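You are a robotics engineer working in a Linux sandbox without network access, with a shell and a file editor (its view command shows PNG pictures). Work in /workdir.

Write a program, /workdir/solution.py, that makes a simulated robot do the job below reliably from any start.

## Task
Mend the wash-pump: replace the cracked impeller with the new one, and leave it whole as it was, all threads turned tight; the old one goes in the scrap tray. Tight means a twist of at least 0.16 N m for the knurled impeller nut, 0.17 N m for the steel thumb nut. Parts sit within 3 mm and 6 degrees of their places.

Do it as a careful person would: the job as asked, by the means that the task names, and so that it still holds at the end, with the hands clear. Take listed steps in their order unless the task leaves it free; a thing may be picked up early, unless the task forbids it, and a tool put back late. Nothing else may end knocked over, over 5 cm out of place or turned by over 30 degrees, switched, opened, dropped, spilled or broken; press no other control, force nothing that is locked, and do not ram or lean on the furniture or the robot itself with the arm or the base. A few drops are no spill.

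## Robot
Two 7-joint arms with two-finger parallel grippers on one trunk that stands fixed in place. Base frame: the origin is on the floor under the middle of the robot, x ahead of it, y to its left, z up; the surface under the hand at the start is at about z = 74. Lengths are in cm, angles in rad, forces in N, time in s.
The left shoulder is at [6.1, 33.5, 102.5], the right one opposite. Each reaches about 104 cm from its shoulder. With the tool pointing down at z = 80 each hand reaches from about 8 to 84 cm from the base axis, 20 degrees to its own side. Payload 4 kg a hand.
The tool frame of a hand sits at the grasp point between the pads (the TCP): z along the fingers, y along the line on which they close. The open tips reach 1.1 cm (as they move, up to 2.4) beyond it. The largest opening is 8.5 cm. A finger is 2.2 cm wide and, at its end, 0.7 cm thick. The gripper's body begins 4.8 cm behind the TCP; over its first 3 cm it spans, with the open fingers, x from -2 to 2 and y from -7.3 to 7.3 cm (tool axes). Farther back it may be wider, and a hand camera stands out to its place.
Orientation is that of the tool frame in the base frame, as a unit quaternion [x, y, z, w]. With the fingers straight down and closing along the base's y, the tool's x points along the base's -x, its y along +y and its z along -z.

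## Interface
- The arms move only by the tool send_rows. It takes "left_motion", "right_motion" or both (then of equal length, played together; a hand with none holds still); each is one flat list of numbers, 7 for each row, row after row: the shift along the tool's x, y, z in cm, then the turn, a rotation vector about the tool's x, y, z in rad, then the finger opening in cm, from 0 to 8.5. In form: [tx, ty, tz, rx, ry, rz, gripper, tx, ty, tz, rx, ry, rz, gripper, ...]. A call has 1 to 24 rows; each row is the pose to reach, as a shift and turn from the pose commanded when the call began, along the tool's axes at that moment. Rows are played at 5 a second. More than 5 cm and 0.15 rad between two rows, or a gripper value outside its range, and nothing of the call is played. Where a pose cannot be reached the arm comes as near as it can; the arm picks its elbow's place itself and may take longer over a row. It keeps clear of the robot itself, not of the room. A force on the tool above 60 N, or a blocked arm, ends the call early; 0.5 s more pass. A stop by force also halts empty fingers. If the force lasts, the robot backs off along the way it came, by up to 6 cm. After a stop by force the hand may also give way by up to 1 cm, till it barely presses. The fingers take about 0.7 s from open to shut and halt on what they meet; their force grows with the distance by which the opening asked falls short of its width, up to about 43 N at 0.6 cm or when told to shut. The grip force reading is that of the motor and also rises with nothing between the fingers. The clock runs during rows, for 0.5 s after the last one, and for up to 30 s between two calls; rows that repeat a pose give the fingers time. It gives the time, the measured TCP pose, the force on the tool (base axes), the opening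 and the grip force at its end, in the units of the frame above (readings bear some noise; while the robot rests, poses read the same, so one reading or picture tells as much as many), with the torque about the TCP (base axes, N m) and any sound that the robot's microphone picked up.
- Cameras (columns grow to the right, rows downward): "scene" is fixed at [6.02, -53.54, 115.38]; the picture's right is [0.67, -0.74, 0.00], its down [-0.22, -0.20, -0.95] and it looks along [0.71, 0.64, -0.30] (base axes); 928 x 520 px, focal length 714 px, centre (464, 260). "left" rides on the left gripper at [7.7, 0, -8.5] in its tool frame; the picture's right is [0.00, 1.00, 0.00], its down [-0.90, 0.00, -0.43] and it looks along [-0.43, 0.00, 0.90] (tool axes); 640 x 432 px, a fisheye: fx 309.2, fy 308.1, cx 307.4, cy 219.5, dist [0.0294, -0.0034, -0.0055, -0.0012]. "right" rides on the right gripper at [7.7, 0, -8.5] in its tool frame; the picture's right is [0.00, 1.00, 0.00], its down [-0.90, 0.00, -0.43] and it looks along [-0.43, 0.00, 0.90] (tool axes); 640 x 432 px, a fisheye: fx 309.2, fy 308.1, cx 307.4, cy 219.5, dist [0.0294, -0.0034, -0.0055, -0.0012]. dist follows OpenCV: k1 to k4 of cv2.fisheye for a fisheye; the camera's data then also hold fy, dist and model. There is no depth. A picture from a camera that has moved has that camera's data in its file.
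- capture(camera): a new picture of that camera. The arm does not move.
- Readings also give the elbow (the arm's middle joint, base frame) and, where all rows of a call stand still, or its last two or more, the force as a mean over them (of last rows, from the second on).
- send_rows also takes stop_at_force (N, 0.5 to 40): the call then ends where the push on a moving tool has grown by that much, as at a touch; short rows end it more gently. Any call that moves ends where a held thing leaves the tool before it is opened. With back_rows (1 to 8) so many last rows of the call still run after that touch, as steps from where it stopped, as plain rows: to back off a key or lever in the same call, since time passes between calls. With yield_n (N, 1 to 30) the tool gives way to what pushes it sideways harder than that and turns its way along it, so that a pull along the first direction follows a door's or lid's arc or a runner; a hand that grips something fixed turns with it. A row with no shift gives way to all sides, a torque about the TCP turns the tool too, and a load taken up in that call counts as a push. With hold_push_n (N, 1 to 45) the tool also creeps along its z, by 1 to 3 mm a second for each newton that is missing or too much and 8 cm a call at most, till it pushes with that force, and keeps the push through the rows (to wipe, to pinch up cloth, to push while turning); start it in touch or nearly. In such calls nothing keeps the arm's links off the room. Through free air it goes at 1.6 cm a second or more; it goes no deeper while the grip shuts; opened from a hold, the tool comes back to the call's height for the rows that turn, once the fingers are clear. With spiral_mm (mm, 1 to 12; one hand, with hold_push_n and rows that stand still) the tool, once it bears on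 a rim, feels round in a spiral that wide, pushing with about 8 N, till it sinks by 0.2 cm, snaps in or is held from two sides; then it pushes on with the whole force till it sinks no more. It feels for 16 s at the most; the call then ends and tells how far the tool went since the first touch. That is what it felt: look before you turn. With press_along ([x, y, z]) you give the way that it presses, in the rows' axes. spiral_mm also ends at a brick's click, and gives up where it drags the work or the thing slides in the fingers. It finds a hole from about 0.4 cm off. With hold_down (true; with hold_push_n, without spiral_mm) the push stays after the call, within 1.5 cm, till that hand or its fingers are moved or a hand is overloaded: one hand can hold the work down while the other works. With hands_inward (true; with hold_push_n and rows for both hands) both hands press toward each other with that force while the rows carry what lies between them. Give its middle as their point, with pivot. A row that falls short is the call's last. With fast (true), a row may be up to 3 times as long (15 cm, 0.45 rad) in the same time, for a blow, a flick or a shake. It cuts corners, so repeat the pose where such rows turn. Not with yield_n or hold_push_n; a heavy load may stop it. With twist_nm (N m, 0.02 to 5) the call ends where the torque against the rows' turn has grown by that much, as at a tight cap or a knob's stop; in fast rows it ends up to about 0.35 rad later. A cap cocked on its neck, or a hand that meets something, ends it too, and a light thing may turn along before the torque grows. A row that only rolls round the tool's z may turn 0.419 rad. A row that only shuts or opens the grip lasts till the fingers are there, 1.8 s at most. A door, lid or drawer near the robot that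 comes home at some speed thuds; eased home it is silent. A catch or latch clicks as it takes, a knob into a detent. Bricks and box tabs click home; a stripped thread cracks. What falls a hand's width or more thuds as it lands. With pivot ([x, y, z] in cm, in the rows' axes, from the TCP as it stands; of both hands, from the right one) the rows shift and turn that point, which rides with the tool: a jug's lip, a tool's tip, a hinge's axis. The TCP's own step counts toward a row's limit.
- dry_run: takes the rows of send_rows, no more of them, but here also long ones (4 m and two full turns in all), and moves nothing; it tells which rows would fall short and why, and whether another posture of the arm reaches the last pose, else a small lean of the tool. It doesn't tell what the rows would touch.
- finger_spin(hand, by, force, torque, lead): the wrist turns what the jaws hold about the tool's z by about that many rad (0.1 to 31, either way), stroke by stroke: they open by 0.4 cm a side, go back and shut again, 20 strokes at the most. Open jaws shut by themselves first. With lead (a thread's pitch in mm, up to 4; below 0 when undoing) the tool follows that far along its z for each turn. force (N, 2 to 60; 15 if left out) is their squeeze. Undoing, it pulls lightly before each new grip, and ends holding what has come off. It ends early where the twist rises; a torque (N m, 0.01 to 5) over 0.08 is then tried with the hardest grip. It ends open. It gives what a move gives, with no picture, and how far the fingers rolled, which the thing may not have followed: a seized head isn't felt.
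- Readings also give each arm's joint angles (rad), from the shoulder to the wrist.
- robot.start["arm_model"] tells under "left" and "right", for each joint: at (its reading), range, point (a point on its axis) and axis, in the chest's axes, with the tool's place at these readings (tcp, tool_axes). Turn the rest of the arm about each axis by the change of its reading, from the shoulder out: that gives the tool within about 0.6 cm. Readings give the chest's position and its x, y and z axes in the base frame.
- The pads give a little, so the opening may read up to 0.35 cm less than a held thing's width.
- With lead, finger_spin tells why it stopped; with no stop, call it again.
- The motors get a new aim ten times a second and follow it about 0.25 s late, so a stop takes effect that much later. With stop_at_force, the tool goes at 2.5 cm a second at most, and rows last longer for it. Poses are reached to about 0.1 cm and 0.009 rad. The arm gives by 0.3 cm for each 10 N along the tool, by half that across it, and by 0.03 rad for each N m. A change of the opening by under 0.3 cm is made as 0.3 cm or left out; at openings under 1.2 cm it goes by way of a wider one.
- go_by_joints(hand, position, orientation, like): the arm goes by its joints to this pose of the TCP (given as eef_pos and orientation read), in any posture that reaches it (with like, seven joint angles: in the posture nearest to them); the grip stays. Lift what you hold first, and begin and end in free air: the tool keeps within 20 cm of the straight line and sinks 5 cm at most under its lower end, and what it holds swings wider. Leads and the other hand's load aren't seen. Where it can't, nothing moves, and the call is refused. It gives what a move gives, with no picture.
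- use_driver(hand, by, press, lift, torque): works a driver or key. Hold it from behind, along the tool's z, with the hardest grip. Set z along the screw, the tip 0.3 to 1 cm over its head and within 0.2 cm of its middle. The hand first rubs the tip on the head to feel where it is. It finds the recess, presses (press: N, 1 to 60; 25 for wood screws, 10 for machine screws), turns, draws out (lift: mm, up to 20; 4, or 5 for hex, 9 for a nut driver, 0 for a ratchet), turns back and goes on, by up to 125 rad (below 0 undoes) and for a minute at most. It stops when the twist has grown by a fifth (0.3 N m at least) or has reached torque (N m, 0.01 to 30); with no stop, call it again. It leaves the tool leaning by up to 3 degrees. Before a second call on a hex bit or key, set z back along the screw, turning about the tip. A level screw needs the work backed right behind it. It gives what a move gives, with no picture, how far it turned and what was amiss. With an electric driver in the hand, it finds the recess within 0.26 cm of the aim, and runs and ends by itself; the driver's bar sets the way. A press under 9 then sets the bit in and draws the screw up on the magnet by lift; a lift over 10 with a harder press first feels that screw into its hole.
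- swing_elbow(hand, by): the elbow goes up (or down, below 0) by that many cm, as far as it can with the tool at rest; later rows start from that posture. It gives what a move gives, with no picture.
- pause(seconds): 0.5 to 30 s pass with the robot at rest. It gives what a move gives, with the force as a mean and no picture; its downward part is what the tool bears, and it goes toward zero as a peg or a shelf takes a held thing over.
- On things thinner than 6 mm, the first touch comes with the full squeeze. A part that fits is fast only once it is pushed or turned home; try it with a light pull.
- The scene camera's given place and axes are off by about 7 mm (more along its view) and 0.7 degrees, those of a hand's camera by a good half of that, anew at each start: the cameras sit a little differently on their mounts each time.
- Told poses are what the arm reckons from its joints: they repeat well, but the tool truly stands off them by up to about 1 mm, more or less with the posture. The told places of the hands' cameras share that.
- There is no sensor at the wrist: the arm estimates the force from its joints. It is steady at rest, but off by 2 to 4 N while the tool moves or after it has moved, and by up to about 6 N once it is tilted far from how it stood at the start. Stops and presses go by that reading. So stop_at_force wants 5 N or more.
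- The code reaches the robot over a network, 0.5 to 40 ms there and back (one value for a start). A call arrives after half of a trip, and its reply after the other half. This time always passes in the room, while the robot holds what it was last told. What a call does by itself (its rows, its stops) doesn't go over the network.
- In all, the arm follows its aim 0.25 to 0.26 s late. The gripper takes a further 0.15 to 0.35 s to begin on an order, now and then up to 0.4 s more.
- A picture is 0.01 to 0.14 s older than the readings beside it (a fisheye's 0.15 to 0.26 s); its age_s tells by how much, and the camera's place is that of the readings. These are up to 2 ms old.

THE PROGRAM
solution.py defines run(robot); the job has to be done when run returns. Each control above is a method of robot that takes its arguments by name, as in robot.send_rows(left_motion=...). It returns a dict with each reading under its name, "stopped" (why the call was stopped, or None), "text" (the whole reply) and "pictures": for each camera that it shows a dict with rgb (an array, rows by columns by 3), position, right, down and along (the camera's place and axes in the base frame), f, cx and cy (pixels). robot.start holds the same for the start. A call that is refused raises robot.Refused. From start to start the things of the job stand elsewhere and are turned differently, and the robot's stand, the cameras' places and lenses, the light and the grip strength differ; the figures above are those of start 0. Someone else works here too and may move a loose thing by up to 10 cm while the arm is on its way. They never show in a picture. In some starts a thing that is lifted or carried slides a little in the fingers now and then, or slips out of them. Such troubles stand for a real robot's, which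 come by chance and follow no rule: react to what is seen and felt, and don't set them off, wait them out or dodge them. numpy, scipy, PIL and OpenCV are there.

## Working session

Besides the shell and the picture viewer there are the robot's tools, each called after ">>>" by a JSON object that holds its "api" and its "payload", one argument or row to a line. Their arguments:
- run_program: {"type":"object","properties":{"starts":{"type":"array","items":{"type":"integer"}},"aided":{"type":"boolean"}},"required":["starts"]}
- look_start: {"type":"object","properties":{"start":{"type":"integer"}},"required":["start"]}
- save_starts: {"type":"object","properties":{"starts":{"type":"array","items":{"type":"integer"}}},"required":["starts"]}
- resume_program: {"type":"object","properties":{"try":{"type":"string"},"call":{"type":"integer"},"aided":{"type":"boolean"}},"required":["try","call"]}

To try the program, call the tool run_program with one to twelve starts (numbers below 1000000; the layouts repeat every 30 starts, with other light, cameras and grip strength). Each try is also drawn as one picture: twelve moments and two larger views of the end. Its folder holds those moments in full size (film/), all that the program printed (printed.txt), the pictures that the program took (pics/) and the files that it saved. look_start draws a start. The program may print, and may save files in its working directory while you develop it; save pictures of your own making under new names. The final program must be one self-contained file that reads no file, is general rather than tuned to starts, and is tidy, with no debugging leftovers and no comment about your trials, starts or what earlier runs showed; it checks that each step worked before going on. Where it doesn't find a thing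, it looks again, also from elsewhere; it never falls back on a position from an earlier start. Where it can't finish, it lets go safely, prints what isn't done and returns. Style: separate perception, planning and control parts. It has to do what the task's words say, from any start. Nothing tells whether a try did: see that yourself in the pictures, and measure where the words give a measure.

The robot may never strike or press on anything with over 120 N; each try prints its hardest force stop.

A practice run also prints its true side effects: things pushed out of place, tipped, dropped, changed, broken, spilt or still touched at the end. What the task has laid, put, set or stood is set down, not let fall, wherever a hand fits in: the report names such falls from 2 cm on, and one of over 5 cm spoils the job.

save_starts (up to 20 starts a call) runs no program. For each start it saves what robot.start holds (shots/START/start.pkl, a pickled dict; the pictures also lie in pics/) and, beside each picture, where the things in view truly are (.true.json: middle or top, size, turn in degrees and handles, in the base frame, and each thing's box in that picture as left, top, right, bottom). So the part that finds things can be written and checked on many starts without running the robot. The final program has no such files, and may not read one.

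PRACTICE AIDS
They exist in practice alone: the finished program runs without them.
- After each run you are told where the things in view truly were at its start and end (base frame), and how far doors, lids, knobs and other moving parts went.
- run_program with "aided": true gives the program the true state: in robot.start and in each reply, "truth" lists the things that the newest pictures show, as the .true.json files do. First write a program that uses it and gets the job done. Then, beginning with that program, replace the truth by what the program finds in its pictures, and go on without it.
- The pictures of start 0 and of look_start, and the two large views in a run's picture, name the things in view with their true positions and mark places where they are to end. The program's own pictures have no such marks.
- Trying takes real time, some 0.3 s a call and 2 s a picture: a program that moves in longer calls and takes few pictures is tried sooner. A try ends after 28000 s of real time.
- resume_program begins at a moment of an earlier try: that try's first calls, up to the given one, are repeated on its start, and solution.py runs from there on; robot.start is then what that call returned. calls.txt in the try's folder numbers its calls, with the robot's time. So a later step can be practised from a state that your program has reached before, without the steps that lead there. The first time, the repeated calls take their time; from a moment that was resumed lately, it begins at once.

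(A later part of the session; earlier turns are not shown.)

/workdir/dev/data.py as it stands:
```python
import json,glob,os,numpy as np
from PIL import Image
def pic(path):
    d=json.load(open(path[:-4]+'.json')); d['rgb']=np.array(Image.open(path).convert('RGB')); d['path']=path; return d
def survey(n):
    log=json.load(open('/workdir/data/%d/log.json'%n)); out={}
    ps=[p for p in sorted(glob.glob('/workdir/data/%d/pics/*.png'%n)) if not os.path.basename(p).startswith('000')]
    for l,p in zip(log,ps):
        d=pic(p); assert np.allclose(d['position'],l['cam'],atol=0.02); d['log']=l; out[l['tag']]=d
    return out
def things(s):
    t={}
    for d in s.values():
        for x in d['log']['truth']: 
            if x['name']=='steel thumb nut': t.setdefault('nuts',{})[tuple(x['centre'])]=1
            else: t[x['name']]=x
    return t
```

>>> {"api": "run_program", "payload": {
  "starts": [144,145,146,147,148,149,150,151,152,153,154,155]
}}

```text
start 144: the program ran to its end; ended at 1627 s after 912 calls; force stops 0; side effects: none; picture: runs/048_start144/film.png
truly, at the start (base frame, cm): wash pump motor middle [61.9, -4.5, 80.0], turned -108.0 degrees; new impeller middle [66.2, -21.1, 74.9], turned -101.0 degrees; diffuser ring middle [61.9, -4.5, 82.6], turned -108.0 degrees; pump cover middle [62.2, -4.6, 86.2], turned -108.0 degrees; steel thumb nut middle [67.4, -6.3, 84.9], turned -108.0 degrees; steel thumb nut middle [60.7, 1.2, 84.9], turned -108.0 degrees; steel thumb nut middle [57.6, -8.4, 84.9], turned -108.0 degrees; scrap top [72.9, 16.2, 74.4], turned -57.0 degrees; wash pump leaflet middle [84.7, -23.7, 87.3], turned -93.0 degrees; scrap tray middle [72.9, 16.2, 75.4], turned -57.0 degrees
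truly, at the end (base frame, cm): wash pump motor middle [61.9, -4.5, 80.0], turned -108.0 degrees; new impeller middle [62.0, -4.5, 82.8], turned -102.0 degrees; diffuser ring middle [62.0, -4.4, 82.6], turned -109.0 degrees; pump cover middle [62.2, -4.6, 86.2], turned -109.0 degrees; steel thumb nut middle [67.4, -6.3, 84.9], turned 132.0 degrees; steel thumb nut middle [60.7, 1.2, 84.9], turned 96.0 degrees; steel thumb nut middle [57.6, -8.4, 84.8], turned -50.0 degrees; cracked impeller middle [71.3, 15.2, 75.3], turned -76.0 degrees; scrap top [72.9, 16.2, 74.4], turned -57.0 degrees
truly, parts that move: white mailer tuck flap turns from 90 (shut) to 0 (open) degrees: -0 at the start, -0 to -0 on the way, -0 at the end; white mailer left lid wing turns from 90 (shut) to 0 (open) degrees: 0 at the start, 0 to 0 on the way, 0 at the end; white mailer lid turns from 90 (shut) to 0 (open) degrees: -0 at the start, -0 to -0 on the way, -0 at the end; white mailer right lid wing turns from 90 (shut) to 0 (open) degrees: 0 at the start, 0 to 0 on the way, 0 at the end; white mailer left back ear turns from 90 (shut) to 0 (open) degrees: 0 at the start, 0 to 0 on the way, 0 at the end
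The knurled impeller nut takes a twist of 0.40 N m.
The thumb nut 1 takes a twist of 0.43 N m.
The thumb nut 2 takes a twist of 0.29 N m.
The thumb nut 3 takes a twist of 0.41 N m.
The pump is mended.

start 145: the program ran to its end; ended at 1821 s after 1017 calls; force stops 0; side effects: none; picture: runs/048_start145/film.png
truly, at the start (base frame, cm): wash pump motor middle [69.7, -8.0, 80.0], turned -49.0 degrees; new impeller middle [79.0, -31.4, 74.9], turned -77.0 degrees; diffuser ring middle [69.7, -8.0, 82.6], turned -49.0 degrees; pump cover middle [69.9, -7.9, 86.2], turned -49.0 degrees; steel thumb nut middle [74.1, -4.2, 84.9], turned -49.0 degrees; steel thumb nut middle [64.3, -6.1, 84.9], turned -49.0 degrees; steel thumb nut middle [70.8, -13.7, 84.9], turned -49.0 degrees; scrap top [61.7, 15.8, 74.4], turned -80.0 degrees; scrap tray middle [61.7, 15.8, 75.4], turned -80.0 degrees
truly, at the end (base frame, cm): wash pump motor middle [69.9, -7.9, 80.0], turned -48.0 degrees; new impeller middle [69.9, -7.9, 82.8], turned -78.0 degrees; diffuser ring middle [69.9, -7.7, 82.6], turned -48.0 degrees; pump cover middle [70.1, -7.7, 86.2], turned -49.0 degrees; steel thumb nut middle [74.2, -4.0, 84.9], turned 46.0 degrees; steel thumb nut middle [64.3, -6.1, 84.9], turned -142.0 degrees; steel thumb nut middle [71.0, -13.6, 84.8], turned 94.0 degrees; cracked impeller middle [60.7, 15.0, 75.3], turned -26.0 degrees; scrap top [61.7, 15.8, 74.4], turned -80.0 degrees
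truly, parts that move: white mailer left lid wing turns from 90 (shut) to 0 (open) degrees: 0 at the start, 0 to 0 on the way, 0 at the end; white mailer tuck flap turns from 90 (shut) to 0 (open) degrees: -0 at the start, -0 to -0 on the way, -0 at the end; white mailer lid turns from 90 (shut) to 0 (open) degrees: -0 at the start, -0 to -0 on the way, -0 at the end; white mailer left back ear turns from 90 (shut) to 0 (open) degrees: 0 at the start, 0 to 0 on the way, 0 at the end
The knurled impeller nut takes a twist of 0.50 N m.
The thumb nut 1 takes a twist of 0.34 N m.
The thumb nut 2 takes a twist of 0.29 N m.
The thumb nut 3 takes a twist of 0.28 N m.
The pump is mended.

start 146: the program ran to its end; ended at 1846 s after 1054 calls; force stops 0; side effects: none; picture: runs/048_start146/film.png
truly, at the start (base frame, cm): wash pump motor middle [71.7, -21.1, 80.0], turned -74.0 degrees; new impeller middle [78.1, -33.4, 74.9], turned -91.0 degrees; diffuser ring middle [71.7, -21.1, 82.6], turned -74.0 degrees; pump cover middle [71.9, -21.0, 86.2], turned -74.0 degrees; knurled impeller nut middle [71.7, -21.1, 85.1], turned -74.0 degrees; steel thumb nut middle [77.3, -19.6, 84.9], turned -74.0 degrees; steel thumb nut middle [67.5, -17.1, 84.9], turned -74.0 degrees; steel thumb nut middle [70.2, -26.7, 84.9], turned -74.0 degrees; scrap top [70.4, 8.3, 74.4], turned 117.0 degrees; scrap tray middle [70.4, 8.3, 75.4], turned 117.0 degrees
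truly, at the end (base frame, cm): wash pump motor middle [72.2, -21.1, 80.0], turned -75.0 degrees; diffuser ring middle [72.3, -20.9, 82.6], turned -75.0 degrees; pump cover middle [72.5, -21.0, 86.2], turned -75.0 degrees; knurled impeller nut middle [72.2, -21.1, 85.1], turned -56.0 degrees; steel thumb nut middle [77.8, -19.5, 84.9], turned -161.0 degrees; steel thumb nut middle [68.1, -17.0, 84.9], turned -64.0 degrees; steel thumb nut middle [70.8, -26.7, 84.8], turned 153.0 degrees; cracked impeller middle [69.1, 7.3, 75.3], turned -76.0 degrees; scrap top [70.3, 8.3, 74.4], turned 117.0 degrees
truly, parts that move: white mailer left lid wing turns from 90 (shut) to 0 (open) degrees: 0 at the start, 0 to 0 on the way, 0 at the end; white mailer tuck flap turns from 90 (shut) to 0 (open) degrees: -0 at the start, -0 to -0 on the way, -0 at the end; white mailer lid turns from 90 (shut) to 0 (open) degrees: -0 at the start, -0 to -0 on the way, -0 at the end
Trying again (thrust collar: stopped in row 5 (right hand): the held thing left the tool; the commanded pose is now the measured one).
The knurled impeller nut takes a twist of 0.41 N m.
The thumb nut 1 takes a twist of 0.38 N m.
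The thumb nut 2 takes a twist of 0.29 N m.
The thumb nut 3 takes a twist of 0.34 N m.
The pump is mended.

start 147: the program ran to its end; ended at 1273 s after 711 calls; force stops 0; side effects: none; picture: runs/048_start147/film.png
truly, at the start (base frame, cm): wash pump motor middle [68.2, -6.7, 81.1], turned -98.0 degrees; diffuser ring middle [68.3, -6.3, 83.7], turned -98.0 degrees; pump cover middle [68.6, -5.7, 87.2], turned -98.0 degrees; knurled impeller nut middle [68.3, -5.8, 86.2], turned -98.0 degrees; steel thumb nut middle [74.1, -6.7, 86.0], turned -98.0 degrees; steel thumb nut middle [66.1, -0.6, 85.1], turned -98.0 degrees; steel thumb nut middle [64.8, -10.4, 86.8], turned -98.0 degrees; scrap top [62.3, 11.6, 74.4], turned 29.0 degrees; scrap tray middle [62.3, 11.6, 75.4], turned 29.0 degrees
truly, at the end (base frame, cm): wash pump motor middle [57.7, -24.3, 80.0], turned -90.0 degrees; diffuser ring middle [57.8, -24.3, 82.6], turned -90.0 degrees; pump cover middle [58.0, -24.4, 86.2], turned -90.0 degrees; knurled impeller nut middle [57.7, -24.3, 85.1], turned 89.0 degrees; steel thumb nut middle [62.8, -5.4, 74.7], turned -163.0 degrees; steel thumb nut middle [60.0, -1.3, 74.7], turned 114.0 degrees; steel thumb nut middle [73.9, -23.9, 75.2], turned 147.0 degrees; cracked impeller middle [61.0, 10.8, 75.3], turned -97.0 degrees; scrap top [62.3, 11.6, 74.4], turned 29.0 degrees
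The knurled impeller nut takes a twist of 0.28 N m.
Trying again (thumb nut 1: stopped in row 4 (right hand): the held thing left the tool; the commanded pose is now the measured one).
Stopped: the thumb nut 1 lies where the hand cannot get at it.
Not done: fit the thumb nut 1; fit the thumb nut 2; fit the thumb nut 3; put the pump back in its place; look over the finished pump.

start 148: the program ran to its end; ended at 1743 s after 1003 calls; force stops 0; side effects: none; picture: runs/048_start148/film.png
truly, at the start (base frame, cm): wash pump motor middle [66.6, -5.2, 80.0], turned -75.0 degrees; new impeller middle [65.3, -28.8, 74.9], turned -81.0 degrees; diffuser ring middle [66.6, -5.2, 82.6], turned -75.0 degrees; pump cover middle [66.8, -5.1, 86.2], turned -75.0 degrees; steel thumb nut middle [72.2, -3.7, 84.9], turned -75.0 degrees; steel thumb nut middle [62.4, -1.1, 84.9], turned -75.0 degrees; steel thumb nut middle [65.1, -10.8, 84.9], turned -75.0 degrees; scrap top [85.6, 13.8, 74.4], turned -83.0 degrees
truly, at the end (base frame, cm): wash pump motor middle [66.8, -5.1, 80.0], turned -74.0 degrees; new impeller middle [66.9, -5.1, 82.8], turned -82.0 degrees; diffuser ring middle [66.9, -5.0, 82.6], turned -74.0 degrees; pump cover middle [67.1, -5.1, 86.2], turned -75.0 degrees; steel thumb nut middle [72.4, -3.6, 84.9], turned -151.0 degrees; steel thumb nut middle [62.7, -1.1, 84.9], turned 69.0 degrees; steel thumb nut middle [65.4, -10.7, 84.8], turned 122.0 degrees; cracked impeller middle [84.1, 13.5, 75.3], turned -133.0 degrees; scrap top [85.3, 13.8, 74.4], turned -83.0 degrees
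truly, parts that move: white mailer tuck flap turns from 90 (shut) to 0 (open) degrees: -0 at the start, -0 to -0 on the way, -0 at the end; white mailer left lid wing turns from 90 (shut) to 0 (open) degrees: 0 at the start, 0 to 0 on the way, 0 at the end; white mailer lid turns from 90 (shut) to 0 (open) degrees: -0 at the start, -0 to -0 on the way, -0 at the end; white mailer left back ear turns from 90 (shut) to 0 (open) degrees: 0 at the start, 0 to 0 on the way, 0 at the end; white mailer right lid wing turns from 90 (shut) to 0 (open) degrees: 0 at the start, 0 to 0 on the way, 0 at the end
The knurled impeller nut takes a twist of 0.38 N m.
The thumb nut 1 takes a twist of 0.28 N m.
The thumb nut 2 takes a twist of 0.23 N m.
The thumb nut 3 takes a twist of 0.43 N m.
The pump is mended.

start 149: the program ran to its end; ended at 1767 s after 1012 calls; force stops 0; side effects: none; picture: runs/048_start149/film.png
truly, at the start (base frame, cm): wash pump motor middle [67.5, -10.8, 80.9], turned -104.0 degrees; diffuser ring middle [67.1, -10.7, 83.5], turned -104.0 degrees; pump cover middle [66.8, -10.6, 87.1], turned -104.0 degrees; knurled impeller nut middle [66.7, -10.6, 86.0], turned -104.0 degrees; steel thumb nut middle [72.3, -12.0, 86.7], turned -104.0 degrees; steel thumb nut middle [65.2, -5.0, 85.3], turned -104.0 degrees; steel thumb nut middle [62.8, -14.8, 85.3], turned -104.0 degrees; scrap top [71.3, 16.5, 74.4], turned 106.0 degrees; scrap tray middle [71.3, 16.5, 75.4], turned 106.0 degrees
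truly, at the end (base frame, cm): wash pump motor middle [67.8, -10.6, 80.0], turned -103.0 degrees; diffuser ring middle [67.9, -10.6, 82.6], turned -103.0 degrees; pump cover middle [68.1, -10.7, 86.2], turned -104.0 degrees; knurled impeller nut middle [67.8, -10.6, 85.1], turned 103.0 degrees; steel thumb nut middle [73.5, -12.0, 84.9], turned -170.0 degrees; steel thumb nut middle [66.1, -5.1, 84.9], turned 60.0 degrees; steel thumb nut middle [63.9, -14.9, 84.8], turned -87.0 degrees; cracked impeller middle [69.6, 16.0, 75.3], turned -98.0 degrees; scrap top [71.2, 16.4, 74.4], turned 106.0 degrees
truly, parts that move: white mailer left lid wing turns from 90 (shut) to 0 (open) degrees: 0 at the start, 0 to 0 on the way, 0 at the end; white mailer tuck flap turns from 90 (shut) to 0 (open) degrees: -0 at the start, -0 to -0 on the way, -0 at the end; white mailer lid turns from 90 (shut) to 0 (open) degrees: -0 at the start, -0 to -0 on the way, -0 at the end
The knurled impeller nut takes a twist of 0.51 N m.
Trying again (cover: it has slid in the fingers).
The thumb nut 1 takes a twist of 0.25 N m.
The thumb nut 2 takes a twist of 0.39 N m.
The thumb nut 3 takes a twist of 0.42 N m.
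The pump is mended.

start 150: the program ran to its end; ended at 1729 s after 995 calls; force stops 0; side effects: none; picture: runs/048_start150/film.png
truly, at the start (base frame, cm): wash pump motor middle [69.9, -7.0, 80.8], turned -147.0 degrees; diffuser ring middle [70.1, -6.8, 83.4], turned -147.0 degrees; pump cover middle [70.6, -6.7, 87.0], turned -147.0 degrees; knurled impeller nut middle [70.4, -6.6, 86.0], turned -147.0 degrees; steel thumb nut middle [73.5, -11.5, 85.7], turned -147.0 degrees; steel thumb nut middle [73.0, -1.5, 85.1], turned -147.0 degrees; steel thumb nut middle [64.6, -6.9, 86.3], turned -147.0 degrees; scrap top [65.7, 14.5, 74.4], turned -57.0 degrees; scrap tray middle [65.7, 14.5, 75.4], turned -57.0 degrees
truly, at the end (base frame, cm): wash pump motor middle [69.9, -6.7, 80.0], turned -147.0 degrees; diffuser ring middle [70.1, -6.7, 82.6], turned -147.0 degrees; pump cover middle [70.1, -7.0, 86.2], turned -147.0 degrees; knurled impeller nut middle [69.9, -6.7, 85.1], turned 83.0 degrees; steel thumb nut middle [73.1, -11.6, 84.9], turned 103.0 degrees; steel thumb nut middle [72.5, -1.5, 84.9], turned 130.0 degrees; steel thumb nut middle [64.1, -7.0, 84.8], turned -48.0 degrees; cracked impeller middle [64.2, 13.9, 75.3], turned 148.0 degrees; scrap top [65.6, 14.5, 74.4], turned -57.0 degrees
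truly, parts that move: white mailer tuck flap turns from 90 (shut) to 0 (open) degrees: -0 at the start, -0 to -0 on the way, -0 at the end; white mailer left lid wing turns from 90 (shut) to 0 (open) degrees: 0 at the start, 0 to 0 on the way, 0 at the end
The knurled impeller nut takes a twist of 0.36 N m.
The thumb nut 1 takes a twist of 0.29 N m.
The thumb nut 2 takes a twist of 0.28 N m.
The thumb nut 3 takes a twist of 0.36 N m.
The pump is mended.

start 151: the program ran to its end; ended at 1588 s after 936 calls; force stops 0; side effects: none; picture: runs/048_start151/film.png
truly, at the start (base frame, cm): wash pump motor middle [60.2, -15.5, 80.0], turned -83.0 degrees; new impeller middle [60.4, -30.4, 74.9], turned -86.0 degrees; diffuser ring middle [60.2, -15.5, 82.6], turned -83.0 degrees; pump cover middle [60.4, -15.5, 86.2], turned -83.0 degrees; knurled impeller nut middle [60.2, -15.5, 85.1], turned -83.0 degrees; steel thumb nut middle [65.9, -14.8, 84.9], turned -83.0 degrees; steel thumb nut middle [56.7, -10.8, 84.9], turned -83.0 degrees; steel thumb nut middle [57.9, -20.8, 84.9], turned -83.0 degrees; scrap top [80.1, 12.3, 74.4], turned -73.0 degrees; scrap tray middle [80.1, 12.3, 75.4], turned -73.0 degrees
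truly, at the end (base frame, cm): wash pump motor middle [60.1, -15.5, 80.0], turned -84.0 degrees; new impeller middle [60.2, -15.5, 82.8], turned -88.0 degrees; diffuser ring middle [60.2, -15.5, 82.6], turned -84.0 degrees; pump cover middle [60.5, -15.5, 86.2], turned -84.0 degrees; knurled impeller nut middle [60.1, -15.5, 85.1], turned -57.0 degrees; steel thumb nut middle [65.9, -14.9, 84.9], turned 79.0 degrees; steel thumb nut middle [56.7, -10.8, 84.9], turned 93.0 degrees; steel thumb nut middle [57.8, -20.8, 84.8], turned 96.0 degrees; cracked impeller middle [78.5, 11.6, 75.3], turned 54.0 degrees; scrap top [80.0, 12.3, 74.4], turned -73.0 degrees
truly, parts that move: white mailer left lid wing turns from 90 (shut) to 0 (open) degrees: 0 at the start, 0 to 0 on the way, 0 at the end; white mailer tuck flap turns from 90 (shut) to 0 (open) degrees: -0 at the start, -0 to -0 on the way, -0 at the end; white mailer lid turns from 90 (shut) to 0 (open) degrees: -0 at the start, -0 to -0 on the way, -0 at the end; white mailer right lid wing turns from 90 (shut) to 0 (open) degrees: 0 at the start, 0 to 0 on the way, 0 at the end; white mailer left back ear turns from 90 (shut) to 0 (open) degrees: 0 at the start, 0 to 0 on the way, 0 at the end
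The knurled impeller nut takes a twist of 0.37 N m.
The thumb nut 1 takes a twist of 0.30 N m.
The thumb nut 2 takes a twist of 0.31 N m.
The thumb nut 3 takes a twist of 0.31 N m.
The pump is mended.

start 152: the program ran to its end; ended at 1802 s after 1029 calls; force stops 0; side effects: none; picture: runs/048_start152/film.png
truly, at the start (base frame, cm): wash pump motor middle [69.0, -22.0, 80.0], turned -96.0 degrees; new impeller middle [71.1, -39.2, 74.9], turned -81.0 degrees; diffuser ring middle [69.0, -22.0, 82.6], turned -96.0 degrees; pump cover middle [69.3, -22.0, 86.2], turned -96.0 degrees; steel thumb nut middle [74.8, -22.6, 84.9], turned -96.0 degrees; steel thumb nut middle [66.7, -16.7, 84.9], turned -96.0 degrees; steel thumb nut middle [65.6, -26.7, 84.9], turned -96.0 degrees; scrap top [74.3, 5.1, 74.4], turned -79.0 degrees; scrap tray middle [74.3, 5.1, 75.4], turned -79.0 degrees
truly, at the end (base frame, cm): wash pump motor middle [68.2, -22.8, 80.0], turned -100.0 degrees; new impeller middle [68.2, -22.8, 82.8], turned -81.0 degrees; diffuser ring middle [68.3, -22.7, 82.6], turned -100.0 degrees; pump cover middle [68.5, -22.9, 86.2], turned -101.0 degrees; steel thumb nut middle [73.9, -23.9, 84.9], turned -6.0 degrees; steel thumb nut middle [66.3, -17.4, 84.9], turned -165.0 degrees; steel thumb nut middle [64.4, -27.3, 84.8], turned 67.0 degrees; cracked impeller middle [72.5, 4.5, 75.3], turned -126.0 degrees; scrap top [74.2, 5.1, 74.4], turned -79.0 degrees
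truly, parts that move: white mailer left lid wing turns from 90 (shut) to 0 (open) degrees: 0 at the start, 0 to 0 on the way, 0 at the end; white mailer tuck flap turns from 90 (shut) to 0 (open) degrees: -0 at the start, -0 to -0 on the way, -0 at the end; white mailer lid turns from 90 (shut) to 0 (open) degrees: -0 at the start, -0 to -0 on the way, -0 at the end; white mailer left back ear turns from 90 (shut) to 0 (open) degrees: 0 at the start, 0 to 0 on the way, 0 at the end; white mailer right lid wing turns from 90 (shut) to 0 (open) degrees: 0 at the start, 0 to 0 on the way, 0 at the end
The knurled impeller nut takes a twist of 0.32 N m.
The thumb nut 1 takes a twist of 0.28 N m.
The thumb nut 2 takes a twist of 0.28 N m.
The thumb nut 3 takes a twist of 0.32 N m.
The pump is mended.

start 153: the program ran to its end; ended at 1681 s after 965 calls; force stops 0; side effects: none; picture: runs/048_start153/film.png
truly, at the start (base frame, cm): wash pump motor middle [65.4, -23.6, 80.8], turned -32.0 degrees; diffuser ring middle [65.1, -23.4, 83.4], turned -32.0 degrees; pump cover middle [64.9, -23.0, 87.0], turned -32.0 degrees; steel thumb nut middle [67.9, -18.3, 85.7], turned -32.0 degrees; steel thumb nut middle [59.1, -23.1, 85.1], turned -32.0 degrees; steel thumb nut middle [67.6, -28.4, 86.3], turned -32.0 degrees; scrap top [70.2, 6.9, 74.4], turned 53.0 degrees; scrap tray middle [70.2, 6.9, 75.4], turned 53.0 degrees
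truly, at the end (base frame, cm): wash pump motor middle [65.7, -23.7, 80.0], turned -32.0 degrees; diffuser ring middle [65.6, -23.6, 82.6], turned -31.0 degrees; pump cover middle [65.8, -23.5, 86.2], turned -33.0 degrees; steel thumb nut middle [68.7, -18.8, 84.9], turned 166.0 degrees; steel thumb nut middle [59.9, -23.6, 84.9], turned 176.0 degrees; steel thumb nut middle [68.4, -28.8, 84.8], turned -167.0 degrees; cracked impeller middle [68.6, 6.1, 75.3], turned -75.0 degrees; scrap top [70.2, 6.9, 74.4], turned 53.0 degrees
truly, parts that move: white mailer left lid wing turns from 90 (shut) to 0 (open) degrees: 0 at the start, 0 to 0 on the way, 0 at the end; white mailer tuck flap turns from 90 (shut) to 0 (open) degrees: -0 at the start, -0 to -0 on the way, -0 at the end; white mailer lid turns from 90 (shut) to 0 (open) degrees: -0 at the start, -0 to -0 on the way, -0 at the end
The knurled impeller nut takes a twist of 0.32 N m.
The thumb nut 1 takes a twist of 0.32 N m.
The thumb nut 2 takes a twist of 0.23 N m.
The thumb nut 3 takes a twist of 0.31 N m.
The pump is mended.

start 154: the program ran to its end; ended at 1608 s after 1001 calls; force stops 0; side effects: none; picture: runs/048_start154/film.png
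truly, at the start (base frame, cm): wash pump motor middle [70.2, -17.2, 80.0], turned -123.0 degrees; new impeller middle [62.8, -41.9, 74.9], turned -107.0 degrees; diffuser ring middle [70.2, -17.2, 82.6], turned -123.0 degrees; pump cover middle [70.4, -17.3, 86.2], turned -123.0 degrees; steel thumb nut middle [75.0, -20.3, 84.9], turned -123.0 degrees; steel thumb nut middle [70.5, -11.4, 84.9], turned -123.0 degrees; steel thumb nut middle [65.0, -19.9, 84.9], turned -123.0 degrees; scrap top [74.5, 7.1, 74.4], turned -87.0 degrees; scrap tray middle [74.5, 7.1, 75.4], turned -87.0 degrees
truly, at the end (base frame, cm): wash pump motor middle [67.0, -19.3, 80.0], turned -123.0 degrees; new impeller middle [67.1, -19.3, 82.8], turned -109.0 degrees; thrust collar middle [67.1, -19.3, 84.1], turned -119.0 degrees; diffuser ring middle [67.1, -19.4, 82.6], turned -122.0 degrees; pump cover middle [75.0, -35.8, 76.6], turned -130.0 degrees; knurled impeller nut middle [67.0, -19.3, 85.1], turned 125.0 degrees; steel thumb nut middle [64.0, -35.1, 74.7], turned 154.0 degrees; steel thumb nut middle [68.4, -6.8, 74.7], turned 35.0 degrees; steel thumb nut middle [54.9, -25.3, 74.7], turned -136.0 degrees; cracked impeller middle [73.1, 6.5, 75.3], turned 99.0 degrees; scrap top [74.4, 7.1, 74.4], turned -87.0 degrees
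truly, parts that move: white mailer left lid wing turns from 90 (shut) to 0 (open) degrees: 0 at the start, 0 to 0 on the way, 0 at the end; white mailer tuck flap turns from 90 (shut) to 0 (open) degrees: -0 at the start, -0 to -0 on the way, -0 at the end; white mailer lid turns from 90 (shut) to 0 (open) degrees: -0 at the start, -0 to -0 on the way, -0 at the end; white mailer left back ear turns from 90 (shut) to 0 (open) degrees: 0 at the start, 0 to 0 on the way, 0 at the end; white mailer right lid wing turns from 90 (shut) to 0 (open) degrees: 0 at the start, 0 to 0 on the way, 0 at the end; white mailer back wall turns from 90 (shut) to 0 (open) degrees: -0 at the start, -0 to -0 on the way, -0 at the end
Trying again (thrust collar: it is not in the fingers).
The knurled impeller nut takes a twist of 0.33 N m.
Trying again (cover: it does not go on).
Trying again (cover: it does not go on).
Trying again (cover: it does not go on).
Trying again (cover: it does not go on).
Trying again (cover: it does not go on).
Trying again (cover: it does not go on).
Stopped: cover: it does not go on.
Not done: fit the cover; fit the thumb nut 1; fit the thumb nut 2; fit the thumb nut 3; put the pump back in its place; look over the finished pump.

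start 155: the program ran to its end; ended at 1631 s after 932 calls; force stops 0; side effects: none; picture: runs/048_start155/film.png
truly, at the start (base frame, cm): wash pump motor middle [65.7, -28.2, 80.0], turned -109.0 degrees; new impeller middle [68.2, -42.5, 74.9], turned -105.0 degrees; diffuser ring middle [65.7, -28.2, 82.6], turned -109.0 degrees; pump cover middle [66.0, -28.3, 86.2], turned -109.0 degrees; steel thumb nut middle [71.2, -30.2, 84.9], turned -109.0 degrees; steel thumb nut middle [64.6, -22.5, 84.9], turned -109.0 degrees; steel thumb nut middle [61.3, -32.0, 84.9], turned -109.0 degrees; scrap top [66.5, 1.8, 74.4], turned -143.0 degrees; scrap tray middle [66.5, 1.8, 75.4], turned -143.0 degrees
truly, at the end (base frame, cm): wash pump motor middle [65.7, -28.2, 80.0], turned -110.0 degrees; new impeller middle [65.7, -28.2, 82.8], turned -108.0 degrees; diffuser ring middle [65.8, -28.1, 82.6], turned -110.0 degrees; pump cover middle [66.0, -28.4, 86.2], turned -110.0 degrees; steel thumb nut middle [71.2, -30.2, 84.9], turned -30.0 degrees; steel thumb nut middle [64.6, -22.5, 84.9], turned 138.0 degrees; steel thumb nut middle [61.3, -32.0, 84.8], turned 78.0 degrees; cracked impeller middle [65.5, 1.1, 75.3], turned -117.0 degrees; scrap top [66.5, 1.8, 74.4], turned -143.0 degrees
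truly, parts that move: white mailer left lid wing turns from 90 (shut) to 0 (open) degrees: 0 at the start, 0 to 0 on the way, 0 at the end; white mailer tuck flap turns from 90 (shut) to 0 (open) degrees: -0 at the start, -0 to -0 on the way, -0 at the end; white mailer lid turns from 90 (shut) to 0 (open) degrees: -0 at the start, -0 to -0 on the way, -0 at the end; white mailer left back ear turns from 90 (shut) to 0 (open) degrees: 0 at the start, 0 to 0 on the way, 0 at the end; white mailer right lid wing turns from 90 (shut) to 0 (open) degrees: 0 at the start, 0 to 0 on the way, 0 at the end
The knurled impeller nut takes a twist of 0.39 N m.
The thumb nut 1 takes a twist of 0.31 N m.
The thumb nut 2 takes a twist of 0.32 N m.
The thumb nut 3 takes a twist of 0.33 N m.
The pump is mended.
```

```bash
cd /workdir; for s in 147 154; do ls runs/048_start$s/pics | grep right.png | sed 's/_right.png//' | sort -n | tr '\n' ' '; echo; done; python3 - <<'EOF'
from PIL import Image,ImageDraw
import glob,os
ps=sorted(glob.glob('runs/048_start147/pics/*_right.png'),key=lambda p:int(os.path.basename(p).split('_')[0]))[-16:]
W=Image.new('RGB',(4*480,4*324))
for i,p in enumerate(ps):
    a=Image.open(p).resize((480,324)); ImageDraw.Draw(a).text((3,3),os.path.basename(p),fill=(255,255,0)); W.paste(a,((i%4)*480,(i//4)*324))
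W.save('my/a147.png')
EOF
```

```text
000 007 011 015 018 022 025 029 060 063 067 070 075 147 154 226 233 290 294 312 317 334 339 401 405 418 422 435 440 445 455 461 465 472 479 483 495 591 595 611 622 627 642 649 653 663 667 670 673 676 679 682 685 689 709 712 715 718 722 726 729 732 735 738 741 744 747 752 755 758 761 764 767 
000 007 011 014 018 021 025 029 059 063 066 070 076 150 155 224 230 291 296 307 314 329 334 396 400 415 419 433 438 444 456 465 469 479 482 485 488 491 495 498 501 505 512 521 525 538 637 641 648 655 662 677 712 717 720 723 726 731 741 782 787 790 793 796 801 815 848 853 856 859 862 867 878 911 916 919 922 925 930 942 974 979 982 985 988 993 1005 1047 1052 1055 1058 1061 
```

View /workdir/my/a147.png

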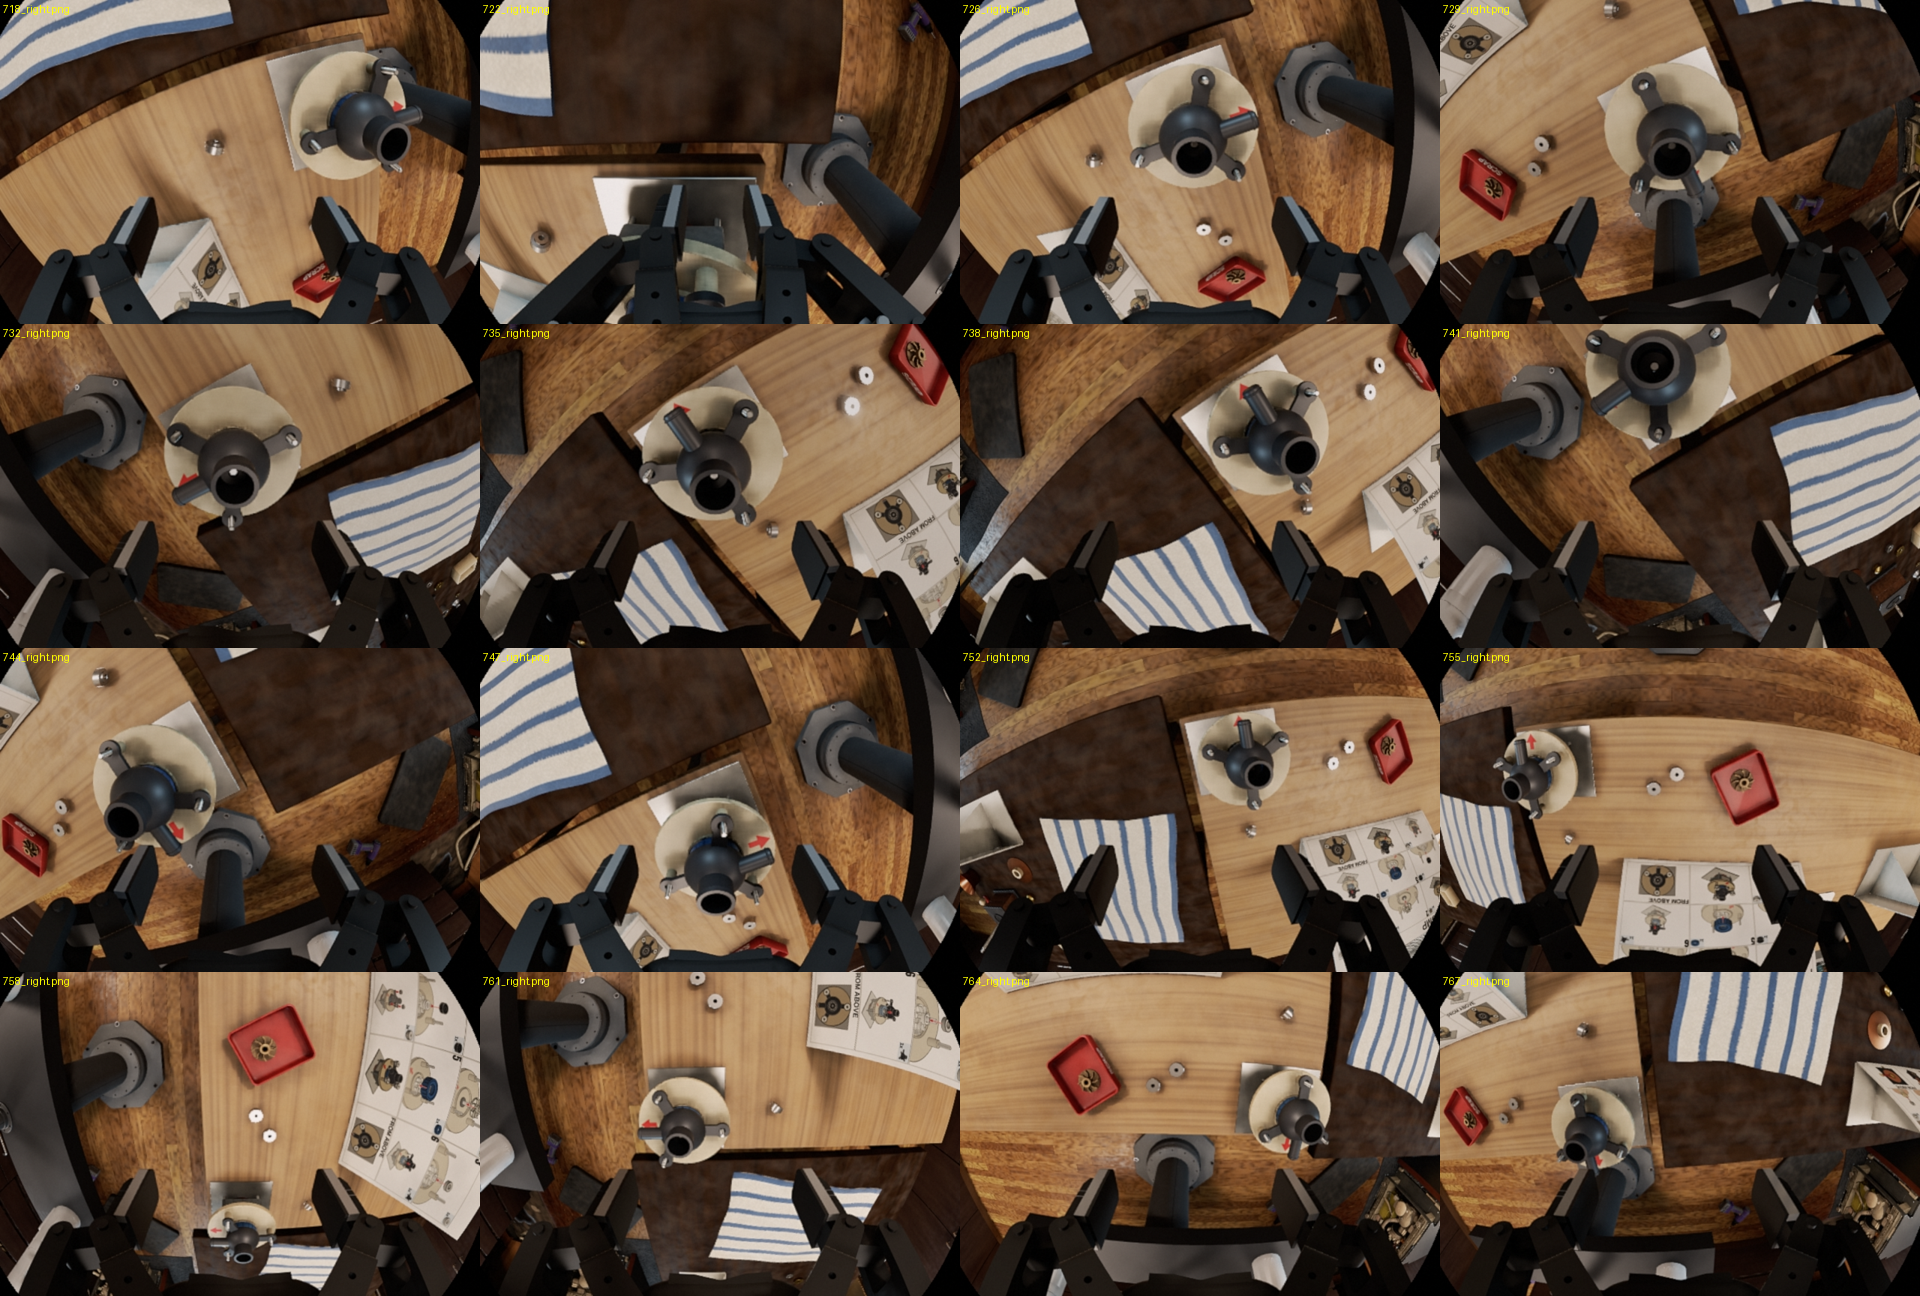

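```bash
cd /workdir; ls; ls src; wc -l src/*; cat dev/t_137.py; cat dev/lib.py
```

```text
__pycache__
data
dev
my
pics
runs
shots
solution.py
src
src_017
src_027
src_031
src_034
src_038
src_041
src_043
start0
p0_head.py
p1_geom.py
p2_shapes.py
p3_vision.py
p4_find.py
p5_plan.py
p6_control.py
p7_scout.py
p8_job.py
   23 src/p0_head.py
   87 src/p1_geom.py
  265 src/p2_shapes.py
  187 src/p3_vision.py
  220 src/p4_find.py
  428 src/p5_plan.py
  307 src/p6_control.py
  239 src/p7_scout.py
  346 src/p8_job.py
 2102 total
exec(open('/workdir/dev/lib.py').read())
import pickle
d=pickle.load(open('/workdir/my/maps.pkl','rb'))[137]
ps=sorted(glob.glob(f'/workdir/runs/041_start137/pics/*_right.png'))[1:]
m=Mount(); m.error=d['mount']; V=[View(pic(p),8.5,m) for p in ps]
b=Bench(); b.pump=Pose(*d['pump']); b.tray=Pose(*d['tray'])
b.table=TableMap(V[:6],d['pump'][0],[(d['pump'][0],13.0),(d['tray'][0],10.0)])
possible=partial(b.could_stand,b.new_impeller); true=Pose.upright([54.5,-36.7,74.0])
for vs,r in ((V[:6],34.),(V[6:],45.)):
    print(fit_fallen(witnesses(vs,true.origin,possible),IMPELLER,true)[1])
    for lie in b.new_impeller.lies:
        print([(p.origin.round(1).tolist(),round(s,2)) for p,s in find_part(vs,lie,b.pump,r,possible)])
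import sys,glob,time,math
sys.path.insert(0,'/workdir/dev')
from data import *
import cv2
for f in sorted(glob.glob('/workdir/src/p[0-5]*.py')): exec(compile(open(f).read(),f,'exec'))
def overlay(view,items,scale=3,crop=None,mask=True,rad=None):
    im=(view.rgb*255).astype('u1').copy()
    if mask: im[view.clear<0.5]=(im[view.clear<0.5]*0.6+[0,0,80]).astype('u1')
    im=cv2.resize(im,None,fx=scale,fy=scale,interpolation=cv2.INTER_CUBIC); allp=[]
    for shape,pose in items:
        m=Match(view,shape,pose,2); w=m.weights(1.8); allp+=list(m.pixels)
        for p,x in zip(m.pixels,w):
            cv2.circle(im,tuple(int(round(c)) for c in (p+0.5)*scale-0.5),1,(0,255,0) if x>0.4 else (255,0,255),-1)
    if rad and allp:
        a=np.array(allp); c=((a.min(0)+a.max(0))/2).astype(int); c=np.clip(c,rad,[640-rad,432-rad]); crop=(c[0]-rad,c[1]-rad,c[0]+rad,c[1]+rad)
    if crop: im=im[crop[1]*scale:crop[3]*scale,crop[0]*scale:crop[2]*scale]
    return im
def sheet(ims,cols,out='/workdir/my/a.png',labels=None):
    h=max(i.shape[0] for i in ims); w=max(i.shape[1] for i in ims); W=np.zeros((h*((len(ims)+cols-1)//cols),w*cols,3),'u1')
    for k,i in enumerate(ims):
        i=np.ascontiguousarray(i if i.ndim==3 else np.dstack([i]*3))
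        if labels: cv2.putText(i,str(labels[k]),(3,14),0,0.5,(255,255,0),1)
        W[k//cols*h:k//cols*h+i.shape[0],k%cols*w:k%cols*w+i.shape[1]]=i
    Image.fromarray(W).save(out)
def true_pump(s):
    t=things(s); n=np.array(list(t['nuts']))[:3]; c=n.mean(0); z=np.cross(n[1]-n[0],n[2]-n[0]); z/=np.linalg.norm(z)*np.sign(z[2])
    x=c-n[0]; x-=z*(x@z); x/=np.linalg.norm(x)
    want=heading(math.radians(t['pump cover']['yaw']+270))
    x=max([(c-k)/np.linalg.norm(c-k) for k in n],key=lambda v:v@want); x-=z*(x@z); x/=np.linalg.norm(x)
    return Pose(c-10.9*z,np.array([x,np.cross(z,x),z]).T)
class Frozen:
    """keeps sample counts the same while sizes are varied"""
    def __init__(s): s.rec=[]; s.play=None
    def __call__(s,x,*a):
        if s.play is None: s.rec.append(_round(x)); return s.rec[-1]
        return s.play.pop(0)
_round=round
def bundle(build,G,keys,sets,reaches,sig=0.3,verbose=True):
    """sets: list of dict(views,pose,freedom,cal)"""
    global round
    for reach in reaches:
        fr=Frozen(); round=fr; base=build(G); var=[]
        for k in keys:
            fr.play=list(fr.rec); var.append(build({**G,k:G[k]+1e-3}))
        round=_round
        K=len(keys); N=np.eye(K)/sig**2; b=np.zeros(K); back=[]
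        for S in sets:
            m=S['views'][0].mount; spread=np.concatenate([S['freedom'],Mount.SPREAD*S['cal']]); free=np.flatnonzero(spread); F=len(free)
            A=np.zeros((F+K,F+K)); r=np.zeros(F+K); A[:F,:F]=np.diag(1/spread[free]**2); r[:F]=-np.concatenate([np.zeros(6),m.error])[free]/spread[free]**2
            for v in S['views']:
                pose=S['pose']; eye=pose.to_own(v.camera().origin); M=Match(v,base,pose,reach)
                if not len(M.points): continue
                o=base.outline(eye); idx=np.flatnonzero(~base.hidden(o,eye)); idx=idx[v.shows(v.project(pose.to_world(o[idx]))[None])[0]]
                J=[M.shift(pose.nudged(p[:6]),m.error+p[6:])*1e3 for p in np.eye(12)[free]*1e-3]
                for sh in var:
                    d=sh.outline(eye)[idx]-o[idx]; d[np.abs(d).max(1)>0.01]=0
                    J.append(((v.project(pose.to_world(o[idx]+d))-M.pixels)*M.normals).sum(1)*1e3)
                J=np.array(J); W=J*M.weights(0.6*reach); A+=W@J.T; r+=W@M.offsets
            Ai=np.linalg.inv(A[:F,:F]); N+=A[F:,F:]-A[F:,:F]@Ai@A[:F,F:]; b+=r[F:]-A[F:,:F]@Ai@r[:F]; back.append((Ai,A[:F,F:],r[:F],free))
        dg=np.linalg.solve(N,b) if K else np.zeros(0)
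        for k,d in zip(keys,dg): G[k]+=d
        for S,(Ai,B,r,free) in zip(sets,back):
            st=np.zeros(12); st[free]=Ai@(r-B@dg); S['pose']=S['pose'].nudged(st[:6]); m=S['views'][0].mount; m.error=m.error+st[6:]
    if verbose: print({k:_round(float(G[k]),3) for k in keys})
FLAT=[n for n in range(30) if n not in (0,3,6,7,8,18,19,20,22,27,29)]
def runviews(run,calls,mount=None):
    """views of a traced run by call number"""
    mount=mount or Mount(); op={}
    for l in open('/workdir/runs/%s/rows.txt'%run):
        w=l.split(); op[int(w[0])]=float(w[w.index('op')+1])
    ps=sorted((p for p in glob.glob('/workdir/runs/%s/pics/*_right.png'%run) if not os.path.basename(p).startswith('000')),key=lambda p:int(os.path.basename(p).split('_')[0]))
    cs=[int(l.split()[0]) for l in open('/workdir/runs/%s/trace.txt'%run) if ' pic ' in l]
    return [View(pic(ps[cs.index(c)]),op[c-1],mount) for c in calls]
def piccalls(run): return [int(l.split()[0]) for l in open('/workdir/runs/%s/trace.txt'%run) if ' pic ' in l]
def crop(v,c=(307,300),r=80,s=2):
    c=np.clip(np.round(c).astype(int),r,[640-r,432-r])
    im=(v.rgb*255).astype('u1')[c[1]-r:c[1]+r,c[0]-r:c[0]+r]; return cv2.resize(im,None,fx=s,fy=s,interpolation=cv2.INTER_CUBIC)
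def runmount(run):
    l=[l for l in open('/workdir/runs/%s/trace.txt'%run) if ' mount ' in l][-1]; m=Mount(); m.error=np.array([float(x) for x in l.split(' mount ')[1].strip('[] \n').split()]); return m
def resviews(run,calls,mount=None):
    """views of a resumed traced run by call number"""
    mount=mount or Mount(); op={}
    for l in open('/workdir/runs/%s/rows.txt'%run):
        w=l.split(); op[int(w[0])]=float(w[w.index('op')+1])
    ps=sorted(glob.glob('/workdir/runs/%s/pics/*_right.png'%run),key=lambda p:int(os.path.basename(p).split('_')[0])); cs=piccalls(run)
    ps=ps[len(ps)-len(cs):]
    return [View(pic(ps[cs.index(c)]),op[c-1],mount) for c in calls]
```

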